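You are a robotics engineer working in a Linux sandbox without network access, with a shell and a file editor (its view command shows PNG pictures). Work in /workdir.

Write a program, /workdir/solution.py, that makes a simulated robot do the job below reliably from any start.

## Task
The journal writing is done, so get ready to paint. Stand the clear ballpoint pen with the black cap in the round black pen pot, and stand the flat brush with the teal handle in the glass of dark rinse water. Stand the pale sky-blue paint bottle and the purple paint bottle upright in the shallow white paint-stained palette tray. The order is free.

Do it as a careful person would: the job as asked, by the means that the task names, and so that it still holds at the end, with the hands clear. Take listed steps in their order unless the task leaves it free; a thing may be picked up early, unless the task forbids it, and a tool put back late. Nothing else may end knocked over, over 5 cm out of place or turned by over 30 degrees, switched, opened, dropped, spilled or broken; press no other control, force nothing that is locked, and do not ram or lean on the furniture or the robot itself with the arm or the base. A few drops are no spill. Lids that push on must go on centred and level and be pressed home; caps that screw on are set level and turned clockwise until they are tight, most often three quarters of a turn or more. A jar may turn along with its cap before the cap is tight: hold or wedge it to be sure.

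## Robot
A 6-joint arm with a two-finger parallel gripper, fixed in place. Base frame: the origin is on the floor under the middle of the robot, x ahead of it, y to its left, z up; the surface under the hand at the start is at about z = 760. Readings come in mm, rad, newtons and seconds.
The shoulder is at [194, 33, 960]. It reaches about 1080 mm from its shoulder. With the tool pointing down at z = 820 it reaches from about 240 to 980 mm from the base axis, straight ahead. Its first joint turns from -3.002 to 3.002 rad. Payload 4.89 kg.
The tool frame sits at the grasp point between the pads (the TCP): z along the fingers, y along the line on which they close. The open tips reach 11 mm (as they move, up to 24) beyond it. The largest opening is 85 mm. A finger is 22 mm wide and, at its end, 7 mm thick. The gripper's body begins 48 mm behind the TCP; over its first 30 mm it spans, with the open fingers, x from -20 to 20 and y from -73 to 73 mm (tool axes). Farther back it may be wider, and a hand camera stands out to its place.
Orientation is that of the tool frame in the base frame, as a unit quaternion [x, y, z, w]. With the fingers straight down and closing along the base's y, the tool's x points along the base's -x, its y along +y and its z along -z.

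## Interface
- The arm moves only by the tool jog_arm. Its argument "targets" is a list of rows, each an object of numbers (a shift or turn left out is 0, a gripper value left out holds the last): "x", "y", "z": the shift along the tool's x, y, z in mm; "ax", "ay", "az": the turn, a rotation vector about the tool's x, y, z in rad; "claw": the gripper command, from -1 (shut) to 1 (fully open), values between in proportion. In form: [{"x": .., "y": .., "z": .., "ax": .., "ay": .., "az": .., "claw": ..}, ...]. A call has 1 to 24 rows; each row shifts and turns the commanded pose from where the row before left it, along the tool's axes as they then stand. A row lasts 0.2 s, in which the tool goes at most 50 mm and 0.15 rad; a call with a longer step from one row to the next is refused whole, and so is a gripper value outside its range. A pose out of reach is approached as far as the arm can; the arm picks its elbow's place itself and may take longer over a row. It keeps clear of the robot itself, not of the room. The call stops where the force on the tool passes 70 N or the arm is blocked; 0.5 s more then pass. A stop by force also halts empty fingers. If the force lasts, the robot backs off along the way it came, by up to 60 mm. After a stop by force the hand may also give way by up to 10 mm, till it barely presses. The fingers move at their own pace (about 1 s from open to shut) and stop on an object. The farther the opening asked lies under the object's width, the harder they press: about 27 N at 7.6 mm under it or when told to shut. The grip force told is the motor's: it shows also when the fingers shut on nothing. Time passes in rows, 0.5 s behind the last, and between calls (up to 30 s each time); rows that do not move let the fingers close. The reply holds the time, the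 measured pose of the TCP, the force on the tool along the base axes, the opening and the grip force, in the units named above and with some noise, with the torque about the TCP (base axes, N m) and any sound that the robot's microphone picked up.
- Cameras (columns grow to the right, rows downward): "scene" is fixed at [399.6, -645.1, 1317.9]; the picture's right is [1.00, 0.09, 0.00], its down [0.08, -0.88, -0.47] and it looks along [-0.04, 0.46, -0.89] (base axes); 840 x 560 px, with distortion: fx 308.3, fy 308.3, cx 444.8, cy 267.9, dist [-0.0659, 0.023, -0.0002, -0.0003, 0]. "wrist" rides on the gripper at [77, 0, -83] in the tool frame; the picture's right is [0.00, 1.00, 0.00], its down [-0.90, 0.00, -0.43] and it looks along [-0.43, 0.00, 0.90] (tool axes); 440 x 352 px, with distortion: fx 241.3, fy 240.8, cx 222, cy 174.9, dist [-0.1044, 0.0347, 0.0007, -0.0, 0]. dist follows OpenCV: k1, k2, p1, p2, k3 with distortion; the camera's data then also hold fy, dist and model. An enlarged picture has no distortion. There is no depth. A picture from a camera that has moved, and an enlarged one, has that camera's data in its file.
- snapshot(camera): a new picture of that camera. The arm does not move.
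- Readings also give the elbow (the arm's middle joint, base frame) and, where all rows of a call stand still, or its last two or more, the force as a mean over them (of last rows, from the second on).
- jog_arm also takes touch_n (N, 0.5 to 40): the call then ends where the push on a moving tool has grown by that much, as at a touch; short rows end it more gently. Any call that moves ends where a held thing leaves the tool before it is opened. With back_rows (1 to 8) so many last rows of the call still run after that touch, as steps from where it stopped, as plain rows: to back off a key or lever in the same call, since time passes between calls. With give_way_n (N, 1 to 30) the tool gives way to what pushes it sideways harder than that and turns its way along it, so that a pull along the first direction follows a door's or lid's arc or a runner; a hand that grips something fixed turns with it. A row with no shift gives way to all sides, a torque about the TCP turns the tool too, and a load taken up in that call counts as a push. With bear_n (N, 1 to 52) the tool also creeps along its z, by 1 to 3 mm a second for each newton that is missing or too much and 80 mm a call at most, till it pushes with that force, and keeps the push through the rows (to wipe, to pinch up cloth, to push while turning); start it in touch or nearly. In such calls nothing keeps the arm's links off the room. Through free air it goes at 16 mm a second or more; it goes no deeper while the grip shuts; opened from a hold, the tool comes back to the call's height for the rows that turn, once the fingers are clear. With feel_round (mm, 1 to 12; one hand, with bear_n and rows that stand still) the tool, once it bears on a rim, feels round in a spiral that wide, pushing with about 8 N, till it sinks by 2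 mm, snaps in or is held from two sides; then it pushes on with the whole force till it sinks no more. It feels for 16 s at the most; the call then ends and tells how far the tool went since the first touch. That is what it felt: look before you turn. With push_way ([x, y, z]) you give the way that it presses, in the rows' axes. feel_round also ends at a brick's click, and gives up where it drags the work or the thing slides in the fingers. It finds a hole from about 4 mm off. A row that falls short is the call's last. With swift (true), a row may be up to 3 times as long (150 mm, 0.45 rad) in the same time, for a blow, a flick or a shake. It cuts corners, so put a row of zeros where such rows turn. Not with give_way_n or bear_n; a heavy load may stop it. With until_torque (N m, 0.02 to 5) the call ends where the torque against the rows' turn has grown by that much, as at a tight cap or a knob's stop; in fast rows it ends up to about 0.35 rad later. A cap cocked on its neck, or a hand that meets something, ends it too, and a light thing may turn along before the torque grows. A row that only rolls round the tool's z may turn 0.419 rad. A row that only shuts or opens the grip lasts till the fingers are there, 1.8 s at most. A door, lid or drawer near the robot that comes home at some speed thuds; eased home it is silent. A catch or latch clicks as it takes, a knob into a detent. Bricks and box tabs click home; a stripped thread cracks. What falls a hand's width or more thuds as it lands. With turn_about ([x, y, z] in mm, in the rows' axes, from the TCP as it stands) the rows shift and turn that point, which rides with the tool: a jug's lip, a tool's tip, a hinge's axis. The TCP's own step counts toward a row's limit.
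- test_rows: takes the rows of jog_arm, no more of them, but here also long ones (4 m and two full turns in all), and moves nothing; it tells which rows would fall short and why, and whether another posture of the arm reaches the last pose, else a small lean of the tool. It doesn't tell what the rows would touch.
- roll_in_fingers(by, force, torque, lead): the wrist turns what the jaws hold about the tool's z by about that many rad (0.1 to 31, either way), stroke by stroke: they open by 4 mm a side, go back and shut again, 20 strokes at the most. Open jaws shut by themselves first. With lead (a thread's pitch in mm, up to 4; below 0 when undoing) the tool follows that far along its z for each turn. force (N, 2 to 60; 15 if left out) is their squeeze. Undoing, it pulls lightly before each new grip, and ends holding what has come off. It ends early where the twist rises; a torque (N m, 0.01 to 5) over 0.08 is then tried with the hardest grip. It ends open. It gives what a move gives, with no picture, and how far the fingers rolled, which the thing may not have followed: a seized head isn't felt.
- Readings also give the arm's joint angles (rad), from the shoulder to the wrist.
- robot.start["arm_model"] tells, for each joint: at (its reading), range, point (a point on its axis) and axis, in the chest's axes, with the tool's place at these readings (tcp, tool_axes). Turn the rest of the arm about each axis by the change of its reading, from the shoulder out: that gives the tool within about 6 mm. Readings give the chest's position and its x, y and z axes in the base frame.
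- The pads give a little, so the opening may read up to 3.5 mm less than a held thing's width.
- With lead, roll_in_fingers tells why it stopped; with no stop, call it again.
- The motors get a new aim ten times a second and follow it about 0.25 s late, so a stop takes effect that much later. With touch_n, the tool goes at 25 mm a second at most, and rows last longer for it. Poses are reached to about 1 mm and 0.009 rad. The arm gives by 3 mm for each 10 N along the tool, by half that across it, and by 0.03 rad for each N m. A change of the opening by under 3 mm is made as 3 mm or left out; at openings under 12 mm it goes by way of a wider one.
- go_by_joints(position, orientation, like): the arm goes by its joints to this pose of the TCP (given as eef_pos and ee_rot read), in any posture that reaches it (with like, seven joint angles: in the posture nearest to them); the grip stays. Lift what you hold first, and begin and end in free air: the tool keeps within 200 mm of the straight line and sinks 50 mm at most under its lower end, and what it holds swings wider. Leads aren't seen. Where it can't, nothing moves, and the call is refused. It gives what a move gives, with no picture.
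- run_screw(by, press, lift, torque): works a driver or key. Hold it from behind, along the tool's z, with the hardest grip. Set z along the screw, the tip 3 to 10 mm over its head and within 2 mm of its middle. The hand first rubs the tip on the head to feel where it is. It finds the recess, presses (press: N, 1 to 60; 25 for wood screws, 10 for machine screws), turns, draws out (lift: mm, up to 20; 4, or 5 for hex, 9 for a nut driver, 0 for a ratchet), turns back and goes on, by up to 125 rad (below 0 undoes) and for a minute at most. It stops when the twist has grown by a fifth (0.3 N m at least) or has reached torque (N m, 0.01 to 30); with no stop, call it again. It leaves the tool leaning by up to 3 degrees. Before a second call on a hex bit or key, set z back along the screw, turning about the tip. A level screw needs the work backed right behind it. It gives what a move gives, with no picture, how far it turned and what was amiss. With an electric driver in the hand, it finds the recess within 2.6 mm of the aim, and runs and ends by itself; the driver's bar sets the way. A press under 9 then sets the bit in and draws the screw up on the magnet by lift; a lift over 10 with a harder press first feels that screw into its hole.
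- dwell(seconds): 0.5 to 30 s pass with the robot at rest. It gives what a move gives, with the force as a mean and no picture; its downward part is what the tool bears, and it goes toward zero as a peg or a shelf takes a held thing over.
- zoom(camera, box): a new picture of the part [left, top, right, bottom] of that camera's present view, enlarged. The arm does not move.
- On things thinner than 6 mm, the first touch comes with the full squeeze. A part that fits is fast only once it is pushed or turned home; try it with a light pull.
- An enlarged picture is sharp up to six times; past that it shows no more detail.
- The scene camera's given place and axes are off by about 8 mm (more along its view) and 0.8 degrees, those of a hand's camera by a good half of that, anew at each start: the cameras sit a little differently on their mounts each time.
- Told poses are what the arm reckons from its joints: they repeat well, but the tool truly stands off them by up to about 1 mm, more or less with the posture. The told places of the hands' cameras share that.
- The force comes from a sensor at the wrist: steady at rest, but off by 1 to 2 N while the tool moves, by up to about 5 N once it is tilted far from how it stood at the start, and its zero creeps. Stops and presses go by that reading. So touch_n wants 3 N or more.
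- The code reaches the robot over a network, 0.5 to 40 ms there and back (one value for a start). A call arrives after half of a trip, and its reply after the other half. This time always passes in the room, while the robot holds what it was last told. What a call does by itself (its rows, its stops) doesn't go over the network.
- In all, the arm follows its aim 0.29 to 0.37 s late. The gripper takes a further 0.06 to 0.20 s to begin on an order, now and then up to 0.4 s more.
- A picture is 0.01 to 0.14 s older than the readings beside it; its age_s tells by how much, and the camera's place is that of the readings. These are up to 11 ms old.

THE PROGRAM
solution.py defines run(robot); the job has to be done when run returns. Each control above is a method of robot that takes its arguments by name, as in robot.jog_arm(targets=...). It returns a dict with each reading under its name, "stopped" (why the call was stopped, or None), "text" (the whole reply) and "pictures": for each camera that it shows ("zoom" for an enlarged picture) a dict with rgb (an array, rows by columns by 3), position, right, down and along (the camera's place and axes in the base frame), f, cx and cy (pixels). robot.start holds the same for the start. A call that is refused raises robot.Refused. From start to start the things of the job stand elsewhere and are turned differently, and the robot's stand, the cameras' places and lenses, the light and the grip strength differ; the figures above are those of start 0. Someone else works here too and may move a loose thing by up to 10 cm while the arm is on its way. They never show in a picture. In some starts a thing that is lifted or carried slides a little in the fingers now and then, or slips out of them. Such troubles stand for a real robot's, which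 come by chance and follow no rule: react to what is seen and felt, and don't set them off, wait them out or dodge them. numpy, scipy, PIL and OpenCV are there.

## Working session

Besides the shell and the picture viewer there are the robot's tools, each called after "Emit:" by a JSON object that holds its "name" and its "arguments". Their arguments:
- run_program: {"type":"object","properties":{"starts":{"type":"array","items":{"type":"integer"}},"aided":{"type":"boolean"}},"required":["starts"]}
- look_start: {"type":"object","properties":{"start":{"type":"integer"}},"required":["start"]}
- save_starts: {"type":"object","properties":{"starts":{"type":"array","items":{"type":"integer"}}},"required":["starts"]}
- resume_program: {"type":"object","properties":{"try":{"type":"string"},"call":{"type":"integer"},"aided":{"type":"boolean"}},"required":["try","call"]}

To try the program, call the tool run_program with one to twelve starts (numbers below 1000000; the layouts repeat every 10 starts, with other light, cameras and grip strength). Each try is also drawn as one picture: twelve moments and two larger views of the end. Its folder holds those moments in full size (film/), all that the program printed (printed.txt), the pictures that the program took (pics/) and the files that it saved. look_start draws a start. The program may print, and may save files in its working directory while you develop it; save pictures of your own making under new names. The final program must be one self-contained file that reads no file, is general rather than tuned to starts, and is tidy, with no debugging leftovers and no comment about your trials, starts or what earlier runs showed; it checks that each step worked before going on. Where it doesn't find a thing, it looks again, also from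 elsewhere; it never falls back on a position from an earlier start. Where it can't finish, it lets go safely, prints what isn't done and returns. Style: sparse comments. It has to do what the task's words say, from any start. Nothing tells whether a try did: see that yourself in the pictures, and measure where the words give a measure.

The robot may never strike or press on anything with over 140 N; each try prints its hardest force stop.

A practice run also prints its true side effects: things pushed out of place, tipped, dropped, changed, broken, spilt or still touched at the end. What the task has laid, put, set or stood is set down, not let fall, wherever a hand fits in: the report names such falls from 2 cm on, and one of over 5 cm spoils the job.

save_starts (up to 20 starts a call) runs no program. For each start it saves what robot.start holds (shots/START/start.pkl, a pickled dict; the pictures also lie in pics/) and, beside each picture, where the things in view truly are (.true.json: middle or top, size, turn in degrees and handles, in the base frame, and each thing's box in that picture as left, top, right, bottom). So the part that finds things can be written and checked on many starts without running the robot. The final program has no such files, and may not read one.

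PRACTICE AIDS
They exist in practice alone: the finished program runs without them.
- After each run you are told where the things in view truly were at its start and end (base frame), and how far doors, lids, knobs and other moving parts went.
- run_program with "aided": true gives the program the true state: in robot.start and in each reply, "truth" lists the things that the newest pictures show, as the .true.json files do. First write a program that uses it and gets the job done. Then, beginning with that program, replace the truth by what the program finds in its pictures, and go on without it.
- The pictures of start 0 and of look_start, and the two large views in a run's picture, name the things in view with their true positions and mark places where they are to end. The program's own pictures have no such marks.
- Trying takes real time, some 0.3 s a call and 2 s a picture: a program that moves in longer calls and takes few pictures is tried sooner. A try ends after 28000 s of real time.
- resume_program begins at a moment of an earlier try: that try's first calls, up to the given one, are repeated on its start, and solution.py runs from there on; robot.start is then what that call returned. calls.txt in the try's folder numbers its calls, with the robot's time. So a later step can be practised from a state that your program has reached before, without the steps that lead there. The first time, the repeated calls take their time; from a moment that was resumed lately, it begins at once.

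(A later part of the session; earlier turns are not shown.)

```bash
cd /workdir/dev; cat grip.py arm.py
```

```text
from eyes import *

# A stick's grips from its tip, its cup's floor and inner radius, and how stick and cup are rated.
Stick = namedtuple('Stick', 'grips floor rest rate_leaning rate_cup')
STICKS = {'brush': Stick((120, 112, 130, 142, 154), DESK + 9, 30, rate_leaning_brush,
                         lambda view, poses: rate_flanks(view, poses, 34, range(30, 46, 3))),
          'pen': Stick((131, 124, 138, 145), DESK + 6, 32, rate_leaning_pen,
                       lambda view, poses: rate_flanks(view, poses, 40, range(3, 40, 5)))}

# Ways to take a thing: stops (above, near, there), tool axes, opening and cost; the thing's lower end and its way up
# in tool axes; and whether it can be stood from that grip or has to be laid down better first.
Grasps = namedtuple('Grasps', 'stops axes opening cost end along final')


def both_ways(*degrees):
    return np.radians([0, *degrees, *np.negative(degrees)])


def in_tool(vectors, R):
    return (vectors[..., None, :] @ R)[..., 0, :]


def tips_advance(name, opening, R):
    """How far the fingertips sink as they shut on the thing."""
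    return (tip_reach(SHAPES[name].width) - tip_reach(opening)) * -R[..., 2, 2]


def standing_grasps(pose):
    yaw, tilt = grid(circle(72), np.radians([0, 10, 20, 30, 40, -30, -45, -58]))
    R = tool_axes(yaw, tilt)
    stops = pose[:3] - 28.5 * UP - column(95, 62, 0) * R[:, None, :, 2]
    cost = np.abs(tilt - 0.2) + 3 * (tilt < 0)
    return Grasps(stops, R, np.full(len(R), 52), cost, -60 * R[:, 2], R[:, 2], np.full(len(R), True))


def lying_grasps(name, pose, posts):
    """The fingers may shut askew: the thing then turns square to them."""
    shape = SHAPES[name]
    if name in PAINTS:
        grip, side, turn, tilt, roll = grid((56, 45, 34), (0, np.pi), both_ways(6, 12, 22, 32), both_ways(22, 33, 45, 52),
                                            both_ways(14, 26))
        final = (grip > 50) & np.where(side, tilt > 0.3, tilt < -0.7)
        cost = np.abs(grip - np.where(final, 56, 45)) / 30 + np.where(final, side / 3 + np.abs(tilt), 5 + np.abs(tilt))
        yaw, heights = pose[3], column(110, 55, 0)
    else:
        grips = STICKS[name].grips
        grip, side, turn, tilt, roll = grid((*grips, 95, 70, 45), (0, np.pi), both_ways(4, 8, 13, 22, 33, 45),
                                            both_ways(10, 20, 33), [0])
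        final = (grip > 100) & (side == 0) & (tilt < 0.4)
        cost = np.abs(grip - grips[0]) / 40 + np.where(final, 8 * np.abs(tilt), 5 + 3 * np.abs(tilt))
        yaw, heights = pose[3] + np.pi, column(95, 32, 0)
    R, along = tool_axes(yaw + side + turn, tilt, roll), heading(yaw + turn)
    opening = shape.width / np.cos(turn) + 22 * np.abs(np.tan(turn)) + 20 * (1 - np.abs(roll))
    corner = np.c_[np.full(len(R), 11), opening / 2 + 7, tip_reach(opening)]
    rise = np.sum(np.abs(R[:, 2]) * corner, 1) + tips_advance(name, opening, R) - shape.width / 2
    held = pose[:3] + (grip - shape.foot)[:, None] * heading(yaw)
    there = held + (rise / R[:, 2, 2])[:, None] * R[..., 2]
    end = held - grip[:, None] * along
    turned = end[:, None] + np.linspace(shape.radius, shape.length - shape.radius, 9)[:, None] * along[:, None]
    cost += 3 * np.abs(turn) + 4 * np.abs(roll) + np.clip(-clearance(turned, shape.width / 2, posts), 0, 10) / 2
    cost[corner[:, 1] * np.abs(np.sin(roll)) > 15] = np.inf
    return Grasps(there[:, None] + heights * UP, R, opening, cost, in_tool(end - there, R), in_tool(along, R), final)


def grasps_of(name, pose, posts):
    return standing_grasps(pose) if upright(pose) else lying_grasps(name, pose, posts)
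from kin import *
import itertools
from collections import namedtuple

DESK = 760.0
FULL_OPEN = 85.0
LEAN = np.radians(31)

# Length, radius with a margin, width between the pads, distance of the lower end from the pose, and lean when stood.
Shape = namedtuple('Shape', 'length radius width foot lean')
BOTTLE = Shape(99, 19, 35, 44, 0)
SHAPES = {'blue': BOTTLE, 'purple': BOTTLE, 'brush': Shape(200, 10, 10, 100, LEAN), 'pen': Shape(165, 6, 10, 72, LEAN)}


class Trouble(Exception):
    pass


class Dropped(Exception):
    pass


class Load:
    """What the hand holds: its lower end, its way up and its outline in tool axes, and the hand's tilt that stands it."""

    def __init__(self, name, end, along):
        self.name, self.end, self.along, self.shape = name, end, along, SHAPES[name]
        length, radius = self.shape[:2]
        self.balls = [(*(end + s * along), radius) for s in np.arange(radius / 2, length, radius / 2)]
        self.tilt = np.arctan2(-along[0], -along[2]) - self.shape.lean


def grid(*axes):
    return np.array(list(itertools.product(*axes)), float).T


def tip_reach(width):
    return 24 - 13 * (width / FULL_OPEN) ** 2.5


def hand_balls(width):
    """The hand as balls: rows of x, y, z and radius in tool axes, the bulky ones last."""
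    finger = [(x, 5, z, 6.5, 0.5) for x in (-5, 5) for z in (17, 2)]
    finger += [(6, 12, -18, 11, 0.5), (-6, 12, -18, 11, 0.5), (0, 30, -45, 17, 0.3), (0, 47, -75, 18, 0.125), (0, 16, -72, 23, 0)]
    body = [(0, 0, -125, 42, 0), (0, 0, -180, 42, 0), (82, 0, -100, 24, 0), (-44, 0, -100, 24, 0)]
    balls = np.concatenate([finger, np.multiply(finger, (1, -1, 1, 1, -1)), body])
    return balls[:, :4] + np.multiply.outer(width, np.outer(balls[:, 4], (0, 1, 0, 0)))


def clearance(points, radii, posts):
    """Least gap between balls (..., n, 3) and upright posts given as (x, y, radius, top)."""
    gap = np.full(points.shape[:-1], 1e3)
    for x, y, radius, top in posts:
        side, over = np.hypot(points[..., 0] - x, points[..., 1] - y) - radius, points[..., 2] - top
        gap = np.minimum(gap, np.hypot(np.maximum(side, 0), np.maximum(over, 0)) + np.minimum(np.maximum(side, over), 0))
    return (gap - radii).min(-1)


def placed(balls, p, R):
    return p[..., None, :] + balls[..., :3] @ np.swapaxes(R, -1, -2)


def angles_of(R):
    """Yaw, tilt and roll of tool_axes."""
    yaw, roll, pitch = Rot.from_matrix(R @ tool_axes(0.0).T).as_euler('ZXY')
    return np.array([yaw, -pitch, roll])


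def row_between(p0, R0, p1, R1):
    step = np.r_[R0.T @ (p1 - p0), Rot.from_matrix(R0.T @ R1).as_rotvec()]
    return dict(zip(('x', 'y', 'z', 'ax', 'ay', 'az'), step.tolist()))


def line(p0, a0, p1, a1, step=45.0):
    turn = np.linalg.norm(a1 - a0) * (1 + max(abs(a0[2]), abs(a1[2])) / 2)
    n = int(np.ceil(max(np.linalg.norm(p1 - p0) / step, turn / min(0.14, step / 200), 1)))
    s = np.arange(1, n + 1)[:, None] / n
    return list(zip(p0 + s * (p1 - p0), tool_axes(*(a0 + s * (a1 - a0)).T)))


class Arm:
    def __init__(self, robot):
        self.robot = robot
        self.chain = Chain(robot.start)
        self.reply = robot.start
        self.p, self.R = self.measured()
        self.load = None

    def measured(self):
        return np.array(self.reply['eef_pos'], float), Rot.from_quat(self.reply['ee_rot']).as_matrix()

    @property
    def width(self):
        return self.reply['width']

    def follow(self, poses, width=None, **options):
        """Runs through the poses, one per row; returns whether it got through them all."""
        for first in range(0, len(poses), 24):
            rows = []
            for p, R in poses[first:first + 24]:
                rows.append(row_between(self.p, self.R, p, R))
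                if width is not None:
                    rows[-1]['claw'] = float(np.clip(2 * width / FULL_OPEN - 1, -1, 1))
                self.p, self.R = p, R
            before = self.width
            try:
                self.reply = self.robot.jog_arm(targets=rows, **options)
            except self.robot.Refused as refusal:
                self.p, self.R = self.measured()
                raise Trouble(f'a move was refused: {refusal}')
            p, R = self.measured()
            off = np.linalg.norm(p - self.p) > 15 or Rot.from_matrix(R.T @ self.R).magnitude() > 0.06
            stopped = off or self.reply['stopped']
            if stopped:
                self.p, self.R = p, R
            if self.load:
                self.check_load(before)
            if stopped:
                return False
        return True

    def check_load(self, before):
        load = self.load
        if self.width < 0.6 * load.shape.width - 3:
            self.load = None
            raise Dropped(load.name)
        if self.width < before - 4:
            print(f'the {load.name} has slid to its thin end')
            self.load = Load(load.name, load.end - 47 * load.along, load.along)

    def shift(self, to, step=25.0, **options):
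        a = angles_of(self.R)
        return self.follow(line(self.p, a, np.asarray(to, float), a, step), **options)

    def stay(self, width=None):
        self.follow([(self.p, self.R)], width=width)
        self.p = self.measured()[0]

    def allows(self, poses):
        """Whether the arm can run through the poses in its posture without meeting the robot's body."""
        p, R = map(np.array, zip((self.p, self.R), *poses))
        q, room, _ = self.chain.solve(p, R)
        if room[1:].min() < min(room[0], 0) - 0.02 or np.abs(np.diff(q, axis=0)).max() > 0.6:
            return False
        if np.abs(q[:, 0]).max() < 1.5 and q[:, 1].min() > 0:
            return True
        picks = np.unique(np.linspace(0, len(poses), 25).round().astype(int))
        rows = [row_between(p[i], R[i], p[j], R[j]) for i, j in zip(picks, picks[1:])]
        try:
            return 'would fall short' not in self.robot.test_rows(targets=rows)
        except self.robot.Refused:
            return False

    def easy_reach(self, p):
        out = (p[:3] - self.chain.base) * [1, 1, 0]
        return p[:3] + unit(out) * (np.clip(np.linalg.norm(out), 450, 700) - np.linalg.norm(out))

    def height_over(self, posts, *axes):
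        """The height of the TCP at which the hand passes over everything, and so does its load even if it swings."""
        balls = hand_balls(self.width)
        hangs = [(balls[:, 3] - balls[:, :3] @ R[2]).max() for R in axes]
        if self.load:
            hangs.append(np.linalg.norm(self.load.end) + 12)
        return max([DESK + 105] + [post[3] for post in posts]) + 15 + max(hangs)

    def keeps_clear(self, poses, posts):
        balls = np.array([*hand_balls(self.width), *(self.load.balls if self.load else ())])
        gaps = clearance(placed(balls, *map(np.array, zip((self.p, self.R), *poses))), balls[:, 3], posts)
        return gaps.min() > min(gaps[0], gaps[-1], 5) - 1

    def route(self, stops, R, posts):
        """Poses that lead over the posts to the first stop, turning whichever way the wrist allows."""
        p, step = stops[0], 30 if self.load else 45
        a0, a1 = angles_of(self.R), angles_of(R)
        turn = wrap(a1[0] - a0[0])
        onward = [pose for A, B in zip(stops, stops[1:]) for pose in line(A, a1, B, a1)]
        nearby = np.linalg.norm(p - self.p) < 15 and np.abs(wrap(a1 - a0)).max() < 0.1
        height = 0 if nearby else self.height_over(posts, self.R, R, tool_axes(0.0))
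        tops = np.array([(*v[:2], max(v[2], height)) for v in (self.p, p)])
        outward = unit((tops - self.chain.base) * [1, 1, 0])
        frontward = np.cross(outward, UP) * np.tanh(3 * outward[:, 1:2])
        inward = unit([self.easy_reach(top) - top for top in tops])
        # Near the robot's mast and at full stretch the hand can rise and sink only aslant.
        for slant, via in itertools.product((0, 100 * frontward, 70 * inward), ((), (0.25, 0.5, 0.75))):
            top0, top1 = tops + slant
            for way in (turn, turn - np.sign(turn) * 2 * np.pi):
                a1[0] = a0[0] + way
                middle = [(self.easy_reach(top0 + s * (top1 - top0)), np.array([a0[0] + s * way, 0, 0])) for s in via]
                corners = [(self.p, a0), (top0, a0), *middle, (top1, a1), (p, a1)]
                poses = [pose for A, B in zip(corners, corners[1:]) if np.abs(np.r_[A[0] - B[0], A[1] - B[1]]).max() > 1e-3
                         for pose in line(*A, *B, step)] or [(p, R)]
                if self.keeps_clear(poses, posts) and self.allows(poses + onward):
                    return poses
        return None

    def merits(self, stops, R, posts, width, want):
        """Rates candidate moves, stops (n, m, 3) at axes R (n, 3, 3); those that can't be made get -inf."""
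        axes = np.broadcast_to(R[:, None], stops.shape + (3,))
        q, room, wrist = self.chain.solve(stops, axes)
        centres = np.concatenate([placed(hand_balls(np.reshape(width, (-1, 1))), stops, axes), wrist], -2)
        radii = np.r_[hand_balls(0)[:, 3], [65] * 3]
        gap = np.minimum(clearance(centres, radii, posts), (centres[..., -7:, 2] - radii[-7:]).min(-1) - DESK - 30).min(1)
        room = np.where(np.ptp(q[..., 5], axis=1) > 2, -1, room.min(1))
        strain = 0.1 * np.abs(q[:, 0] - self.chain.solve(self.p, self.R)[0]).max(-1)
        strain += 40 * np.maximum(np.abs(q[..., 0]).max(1) - 1.84, 0) + 3 * np.maximum(-q[..., 1].min(1) - 0.25, 0)
        merit = 3 * np.minimum(gap / want, 1) + 6 * np.minimum(room, 0.3) - strain
        return np.where((room > 0.02) & (gap > -6), merit, -np.inf)

    def go_best(self, stops, R, cost, posts, width, want=15.0):
        """Goes to the start of the best of the candidate moves; returns its index."""
        merit = self.merits(stops, R, posts, width, want) - cost
        wrists = stops[:, -1] - self.chain.hand * R[..., 2]
        for _ in range(min(np.isfinite(merit).sum(), 25)):
            i = merit.argmax()
            poses = self.route(stops[i], R[i], posts)
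            if poses:
                if not self.follow(poses, width=None if self.load else FULL_OPEN):
                    raise Trouble('the arm was stopped on its way')
                return i
            merit -= np.linalg.norm(wrists - wrists[i], axis=1) < 30
            merit[i] = -np.inf
        raise Trouble('there is no way for the arm')
```

```bash
cd /workdir/dev; cat eyes.py hold.py kin.py view.py
```

```text
from hold import *
from calib import Mount

CAMERA = np.array([77.0, 0.0, -83.0])
SURE = {'tray': 0.8, 'glass': 0.62, 'pot': 0.62, 'brush': 0.8, 'pen': 0.85, 'blue': 0.7, 'purple': 0.7, 'pink': 0.7}
LIKELY = {'tray': 0.72, 'glass': 0.54, 'pot': 0.54, 'brush': 0.62, 'pen': 0.6, 'blue': 0.57, 'purple': 0.57}
RADII = {'glass': 39, 'pot': 41, 'blue': 17.5, 'purple': 17.5, 'pink': 17.5}


def apart(a, b):
    return np.linalg.norm(a[:2] - b[:2])


def upright(pose):
    return pose[4] > 1


def models_of(name):
    return [MODELS[key] for key in (name, 'lying ' + name) if key in MODELS]


class Eyes:
    """Finds things with the hand camera and keeps track of where they were last seen."""

    def __init__(self, robot, arm):
        self.robot, self.arm = robot, arm
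        self.mount = Mount()
        self.known, self.leaning, self.overview = {}, {}, []

    def posts(self, without=None):
        posts = []
        for name, pose in self.known.items():
            if name == without or (self.arm.load and name == self.arm.load.name):
                continue
            u, w = heading(pose[3]), heading(pose[3] + TURN / 4)
            if name == 'tray':
                rim = [a * u + s * 66 * w for s in (-1, 1) for a in range(-112, 113, 14)]
                rim += [s * 116 * u + a * w for s in (-1, 1) for a in range(-56, 57, 14)]
                posts += [(*(pose[:3] + at)[:2], 3, pose[2] + 1) for at in rim]
            elif name in RADII and upright(pose):
                posts.append((*pose[:2], RADII[name], pose[2] + (10.5 if name in PAINTS else 1)))
            elif name in PAINTS:
                posts += [(*(pose[:3] + a * u)[:2], 17.5, pose[2] + 18) for a in (-30, -10, 15, 40)]
        for pose in self.leaning.values():
            posts += [(x, y, 12, z + 8) for x, y, z in pose[:3] - column(25, 50, 75, 100) * axis_of(pose)]
        return posts

    def middle(self):
        """A place well within the desk."""
        return np.mean([pose[:2] for pose in self.known.values()] or [self.arm.p[:2]], 0)

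    def shoot(self):
        self.arm.stay()
        picture = self.robot.snapshot(camera='wrist')['pictures']['wrist']
        view = View(picture, self.arm.measured(), self.arm.width, self.arm.load.balls if self.arm.load else ())
        if len(self.mount.marks) < 22 and not self.arm.load:
            self.mount.add(view)
            self.mount.solve()
        view.remount(self.mount.correction)
        return view

    def look_at(self, spot, yaw=None, slant=0.0, distance=305.0):
        """A picture with the spot in its clear part, from straight above or as near to the slant as the arm allows."""
        load, posts = self.arm.load, self.posts()
        yaws, tilts, sides = grid(circle(24), np.radians(range(-38, 45, 8)), (-0.3, 0.3) if load else (0,))
        R = tool_axes(yaws, tilts)
        sight = np.einsum('nij,nj->ni', R, unit(np.c_[np.full(len(R), -0.25), sides, np.ones(len(R))]))
        level = {tilt: self.arm.height_over(posts, tool_axes(0.0, tilt)) for tilt in set(tilts)}
        lowest = np.array([level[tilt] for tilt in tilts]) + (R @ CAMERA)[:, 2] - spot[2]
        stops = spot[:3] - R @ CAMERA + sight * (np.maximum(DESK + distance - spot[2], lowest) / sight[:, 2])[:, None]
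        cost = 4 * np.abs(tilts + 0.245 - slant) + (0 if yaw is None else 1.5 * np.abs(wrap(yaws - yaw)))
        if load:
            cost += np.linalg.norm(stops[:, :2] - self.middle(), axis=1) / 120
        self.arm.go_best(stops[:, None], R, cost, posts, self.arm.width if load else FULL_OPEN)
        return self.shoot()

    def sweep(self, shift=0.0):
        """Pictures of all that lies within reach."""
        views = []
        inner = [(az, 400, -0.05) for az in (-85, -45, -5, 35, 75)]
        outer = [(az, 770, 0.2) for az in (70, 42, 14, -14, -42, -70)]
        for az, radius, slant in inner + outer:
            az = np.radians(az) + shift
            spot = self.arm.chain.base * [1, 1, 0] + radius * heading(az) + DESK * UP
            try:
                views.append(self.look_at(spot, az, slant, 440))
            except Trouble:
                continue
        return views

    def begin(self):
        """Surveys the desk, then pictures its busiest part from all sides to settle the camera's mount."""
        self.overview = self.sweep()
        if not self.mount.points:
            return
        points = np.array(self.mount.points)
        crowd = (np.linalg.norm(points[:, None, :2] - points[:, :2], axis=-1) < 120).sum(1)
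        spot = self.arm.easy_reach(np.r_[points[crowd.argmax(), :2], DESK])
        yaw = angles_of(self.arm.R)[0]
        for turn, slant in ((0, 0.3), (1.6, 0.0), (3.1, 0.3), (4.7, 0.0)):
            self.look_at(spot, yaw + turn, slant, 280)
        for view in self.overview:
            view.remount(self.mount.correction)

    def sightings(self, name, view, middle=None, reach=None, most=1):
        if middle is None:
            reach = view.position[2] - DESK
            middle = view.position + 0.5 * reach * view.axes[2]
        found = [f for model in models_of(name) for f in model.search(view, middle, reach, most)]
        for cup in [self.known[cup] for cup in ('pot', 'glass') if cup in self.known and name in ('brush', 'pen')]:
            # A stick can't lie through a cup, but it can lie across its rim.
            solid = [(*cup[:2], 30, cup[2])]
            found = [f for f in found if clearance(f[1][:3] + column(0, 30, 60) * axis_of(f[1]), 0, solid) > 0]
            if apart(cup, middle) < reach:
                found += MODELS[name].search(view, cup, 80, lift=cup[2] - DESK - 2)
        return sorted(found, key=lambda f: -f[0])

    def note_neighbours(self, view, spot):
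        for name in RADII:
            for score, pose in MODELS[name].search(view, spot, 220):
                if score > SURE[name] + 0.05:
                    self.known[name] = pose

    def examine(self, name, spot):
        """Looks closely at a place, if need be again from other sides; returns the best (score, pose, view)."""
        best, yaw = (0.0, None, None), None
        for slant in (0.0, 0.0, 0.3, -0.25):
            view = self.look_at(spot, yaw, slant)
            self.note_neighbours(view, spot)
            found = self.sightings(name, view, spot, 170)
            if not found or found[0][0] < 0.42:
                if yaw is not None:
                    break
            else:
                score, pose = found[0]
                centred, spot = apart(pose, spot) < 50, pose
                if not centred:
                    continue
                best = max(best, (score, pose, view), key=lambda b: b[0])
                if score > SURE[name]:
                    break
            yaw = angles_of(self.arm.R)[0] + 1.6
        return best

    def leads(self, name):
        """Ever wider guesses at where a thing is, as batches of places."""
        def ranked(views):
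            found = [f for view in views for f in self.sightings(name, view, most=2)]
            return [pose for score, pose in sorted(found, key=lambda f: -f[0]) if score > 0.35]

        if name in self.known:
            last = self.known[name]
            yield [last]
            yaw = angles_of(self.arm.R)[0]
            yield ranked([self.look_at(self.arm.easy_reach(last), yaw + turn, 0, 450) for turn in (0, np.pi)])
        else:
            yield ranked(self.overview)
        for shift in (0.25, 0.0):
            yield ranked(self.sweep(shift))

    def locate(self, name):
        """Finds a thing anew; returns its pose and the picture that shows it."""
        best = (0.0, None, None)
        for batch, places in enumerate(self.leads(name)):
            tried = []
            for place in places:
                if len(tried) < 4 and best[0] < SURE[name] and all(apart(place, other) > 45 for other in tried):
                    tried.append(place)
                    try:
                        best = max(best, self.examine(name, place), key=lambda b: b[0])
                    except Trouble:
                        continue
            expected = batch == 0 and name in self.known and best[0] and apart(best[1], places[0]) < 10
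            if best[0] > (LIKELY if batch or expected else SURE)[name]:
                self.known[name] = best[1]
                return best[1:]
        self.known.pop(name, None)
        raise Trouble(f'the {name} was not found')

    def clear_spots(self, radius):
        """The barest places between the things on the desk, best first."""
        things = np.array([(*pose[:2], DESK) for pose in self.known.values()])
        spots = np.array([a + s * (b - a) for a, b in itertools.product(things, repeat=2) for s in (0.25, 0.45)])
        rings = np.concatenate([r * radius * heading(circle(24)) for r in (0.3, 0.65, 1)])
        clutter = np.ones(len(spots))
        for view in self.overview:
            c = view.sample(spots[:, None] + rings)
            clutter = np.fmin(clutter, unlike(c, np.roll(c, 1, -1)).mean(1))
        free = clearance(spots[:, None], radius, self.posts() + [(x, y, 50, DESK + 60) for x, y, _ in things])
        awkward = np.array([apart(spot, self.arm.easy_reach(spot)) + apart(spot, self.middle()) / 4 for spot in spots])
        return spots[np.argsort(clutter + np.maximum(40 - free, 0) / 200 + awkward / 1000)]

    def rate_again(self, view, name, rate):
        """How well the thing shows where it was."""
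        offsets = np.pad(grid(range(-4, 5, 2), range(-4, 5, 2)).T, ((0, 0), (0, 3)))
        return rate(view, self.known[name] + offsets).max()

    def follow_up(self, name, least):
        """From where the hand is: the thing's pose if it is still about where it was, else None."""
        pose = self.known[name]
        model = models_of(name)[name in PAINTS and not upright(pose)]
        score, now = model.refine(self.shoot(), pose)
        return now if score > least and apart(now, pose) < 14 else None
from find import *

# Radius against the distance from the tip, for each pair of edges that a stick shows.
OUTLINES = {'brush': [((0, 19, 30, 41, 51, 61, 77, 90, 125), (9.2, 8.7, 8.1, 6.6, 4.7, 4.6, 5.1, 5.0, 4.2))],
            'pen': [((0, 8, 16), (0.5, 2.3, 4.25)), ((0, 8, 14), (0.5, 2.3, 1.5))]}


def rate_holds(view, edges, name, holds):
    """Ways for a stick to lie between the pads: swing, tool z at the pads, length to the tip, shift, skew and roll."""
    p, R = view.pose
    swing, level, grip, shift, skew, roll = holds.T
    camera, slope = R.T @ (view.position - p), np.tan(np.radians(np.linspace(-30, 10.5, 56)))[:, None]
    ahead = (camera[0] - (camera[2] - level) * slope) / np.maximum(np.cos(swing) - np.sin(swing) * slope, 1e-3)
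    from_tip = grip - ahead

    def read(image, along, aside=0.0):
        points = np.stack([along * np.cos(swing), shift + skew * along + aside, level + along * np.sin(swing)], -1)
        return cv2.remap(image, view.project(p + points @ R.T), None, cv2.INTER_LINEAR)

    def edge_at(radius):
        return (read(edges, ahead, -radius) + read(edges, ahead, radius)) / 2

    radii = [np.interp(from_tip, *outline) for outline in OUTLINES[name]]
    radii = [r - np.maximum(r - 5, 0) * roll ** 2 for r in radii]
    fit = np.mean([edge_at(r) for r in radii], 0) - 0.3 * edge_at(radii[0] + 2) - 0.41
    if name == 'brush':
        c, end = (np.moveaxis(read(view.whole, along), -1, 0) for along in (ahead, grip - column(188, 192, 196, 204, 208, 212)))
        fit += np.select([from_tip > 61, from_tip < 19], [teal(c), orange(c)], (1 - teal(c)) * (1 - orange(c)) / 2) - 0.5
        fit += 0.035 * (teal(end)[:3].sum(0) - teal(end)[3:].sum(0))
    return np.where(from_tip > 0, fit, 0).mean(0)


def find_hold(view, name, grip):
    """How a stick lies in the fingers, told from its width and its ends: its tip and its way back, in tool axes."""
    slope = np.moveaxis(cv2.blur(cv2.Sobel(view.whole, -1, 1, 0, ksize=1), (1, 9)), -1, 0)
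    strength = np.sqrt(overlap(slope, slope))
    edges, found = (strength / (strength + 0.08)).astype(np.float32), []
    for swing in np.radians(range(-20, 101, 10)):
        hold, spread = np.array([swing, 20, grip, 0, 0, 0.3]), np.array([0.07, 2, 7, 1.2, 0.012, 0.3])
        for draw in np.random.default_rng(0).normal(size=(7, 250, 6)):
            holds = hold + draw * spread
            scores = rate_holds(view, edges, name, holds) - np.sum(((holds[:, 1:4] - [20, grip, 0]) / [60, 140, 8]) ** 2, 1)
            elite = np.argsort(-scores)[:25]
            hold, spread = holds[elite].mean(0), 0.3 * spread + 0.8 * holds[elite].std(0)
        found.append((scores[elite].mean(), *hold[:3]))
    _, swing, level, grip = max(found)
    way = np.array([np.cos(swing), 0, np.sin(swing)])
    return level * UP + grip * way, -way
import numpy as np
from scipy.spatial.transform import Rotation as Rot

UP = np.array([0.0, 0.0, 1.0])


def unit(v):
    v = np.asarray(v, float)
    return v / np.maximum(np.linalg.norm(v, axis=-1, keepdims=True), 1e-9)


def wrap(a):
    return (a + np.pi) % (2 * np.pi) - np.pi


def heading(a):
    return np.stack([np.cos(a), np.sin(a), np.zeros_like(a)], -1)


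def tool_axes(yaw, tilt=0.0, roll=0.0):
    """Fingers down, hand camera opposite to yaw; a positive tilt swings the fingers toward yaw."""
    angles = np.stack(np.broadcast_arrays(yaw, roll, np.pi - np.asarray(tilt)), -1)
    return Rot.from_euler('ZXY', angles).as_matrix()


class Chain:
    """Closed-form inverse kinematics, elbow up."""

    def __init__(self, start):
        model = start['arm_model']
        used = [i for i, axis in enumerate(model['axis']) if np.any(axis)]
        pts = np.array(model['point'])[used]
        n = np.array(model['axis'])[used[1]]
        flat = lambda v: np.linalg.norm(v - (v @ n) * n)
        self.base = pts[0] + start['chest position']
        self.limits = np.array(model['range'])[used]
        self.upper, self.fore = flat(pts[2] - pts[1]), flat(pts[3] - pts[2])
        self.offset = (pts[4] - pts[0]) @ n
        self.link = abs((pts[5] - pts[4]) @ np.array(model['axis'])[used[4]])
        self.hand = (np.array(model['tcp']) - pts[4]) @ np.array(model['axis'])[used[5]]

    def solve(self, p, R):
        """Joint angles, the least room to a limit (rad), and points of the wrist, for arrays of poses."""
        tx, tz = R[..., 0], R[..., 2]
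        dot = lambda a, b: np.sum(a * b, -1)
        c = p - self.hand * tz - self.base
        rho = np.maximum(np.hypot(c[..., 0], c[..., 1]), 1.0)
        q1 = np.arctan2(c[..., 1], c[..., 0]) - np.arcsin(np.minimum(self.offset / rho, 1))
        out = heading(q1)
        n = np.cross(UP, out)
        q5 = np.arccos(np.clip(dot(tz, n), -1, 1))
        pitch = np.arctan2(-dot(tz, out), -tz[..., 2])
        w = out * np.cos(pitch)[..., None] - UP * np.sin(pitch)[..., None]
        knee = c - self.link * w
        r, h = dot(knee, out), knee[..., 2]
        bend = (r * r + h * h - self.upper ** 2 - self.fore ** 2) / (2 * self.upper * self.fore)
        q3 = np.arccos(np.clip(bend, -1, 1))
        q2 = np.arctan2(r, h) - np.arctan2(self.fore * np.sin(q3), self.upper + self.fore * np.cos(q3))
        q6 = np.arctan2(dot(tx, np.cross(w, tz)), -dot(tx, w))
        q = np.stack([q1, q2, q3, q2 + q3 - pitch, q5, q6], -1)
        room = np.minimum(q - self.limits[:, 0], self.limits[:, 1] - q).min(-1)
        room = np.minimum.reduce([room, q3 - 0.25, np.sin(q5) - 0.3, (r - 130) / 300, (rho - self.offset - 70) / 300])
        return q, room, np.stack([c, knee, knee - self.offset * n], -2) + self.base
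from arm import *
import cv2


def hand_outline(width):
    """Balls (x, y, z, radius in tool axes) that cover what the hand hides from its camera."""
    h, end = width / 2, tip_reach(width)
    pads = [(x, s * (h + 4), end - back, 6) for s in (-1, 1) for x in (-7, 0, 7) for back in range(3, 40, 5)]
    links = [(x, s * y, z, r) for s in (-1, 1) for x, y, z, r in (
        (5, h + 9, end - 42, 13), (5, h + 15, end - 52, 16), (5, 0.6 * h + 30, -50, 20), (5, 0.5 * h + 12, -55, 16))]
    return pads + links + [(3, y, -71, 27) for y in (-18, 0, 18)]


class View:
    """An undistorted picture of the hand camera, its colours as log brightness, redness and yellowness."""

    def __init__(self, picture, pose, width, load=()):
        pad = 24
        h, w = picture['rgb'].shape[:2]
        lens = np.array([[picture['f'], 0, picture['cx']], [0, picture.get('fy', picture['f']), picture['cy']], [0, 0, 1]])
        self.lens = lens + [[0, 0, pad], [0, 0, pad], [0, 0, 0]]
        u, v = cv2.initUndistortRectifyMap(lens, np.array(picture.get('dist', np.zeros(5)), float), None, self.lens,
                                           (w + 2 * pad, h + 2 * pad), cv2.CV_32FC1)
        self.inside = (u > 0) & (u < w - 1) & (v > 0) & (v < h - 1)
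        rgb = cv2.remap(picture['rgb'], u, v, cv2.INTER_CUBIC, borderMode=cv2.BORDER_REPLICATE)
        self.rgb = rgb
        r, g, b = np.log(cv2.GaussianBlur(rgb.astype(np.float32), (0, 0), 0.7) + 8).transpose(2, 0, 1)
        self.whole = np.dstack([(r + g + b) / 3, r - g, g - b])
        self.told = np.array([picture[k] for k in ('right', 'down', 'along')]), np.array(picture['position'])
        self.pose, self.hidden = pose, np.array([*hand_outline(width), *load])
        self.remount(np.zeros(6))

    def remount(self, mount):
        """Applies a correction (shift, turn) to the told place of the camera."""
        axes, position = self.told
        self.axes = Rot.from_rotvec(mount[3:]).as_matrix() @ axes
        self.position = position + mount[:3] @ axes
        h, w = self.inside.shape
        rays = self.rays(np.stack(np.meshgrid(np.arange(0, w, 4) + 1.5, np.arange(0, h, 4) + 1.5), -1)) @ self.axes
        balls = self.pose[0] + self.hidden[:, :3] @ self.pose[1].T - self.position
        clear = (rays @ balls.T < np.sqrt(np.maximum(np.sum(balls ** 2, 1) - self.hidden[:, 3] ** 2, 0))).all(-1)
        self.free = self.inside & (cv2.resize(clear.astype(np.float32), (w, h)) > 0.8)
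        self.colours = np.where(self.free[..., None], self.whole, np.float32('nan'))

    def rays(self, pixels):
        """Directions in the camera's axes."""
        return unit(np.concatenate([pixels, np.ones_like(pixels[..., :1])], -1) @ np.linalg.inv(self.lens).T)

    def project(self, points):
        q = (points - self.position).reshape(-1, 3).astype(np.float32) @ (self.lens @ self.axes).T.astype(np.float32)
        return (q[:, :2] / np.maximum(q[:, 2:], 1)).reshape(*points.shape[:-1], 2)

    def sample(self, points):
        """Colours at points in the room, channel first; NaN where out of sight."""
        pixels = self.project(points).reshape(len(points), -1, 2)
        colours = cv2.remap(self.colours, pixels, None, cv2.INTER_LINEAR, borderValue=(np.nan,) * 3)
        return np.moveaxis(colours, -1, 0).reshape(3, *points.shape[:-1])
```

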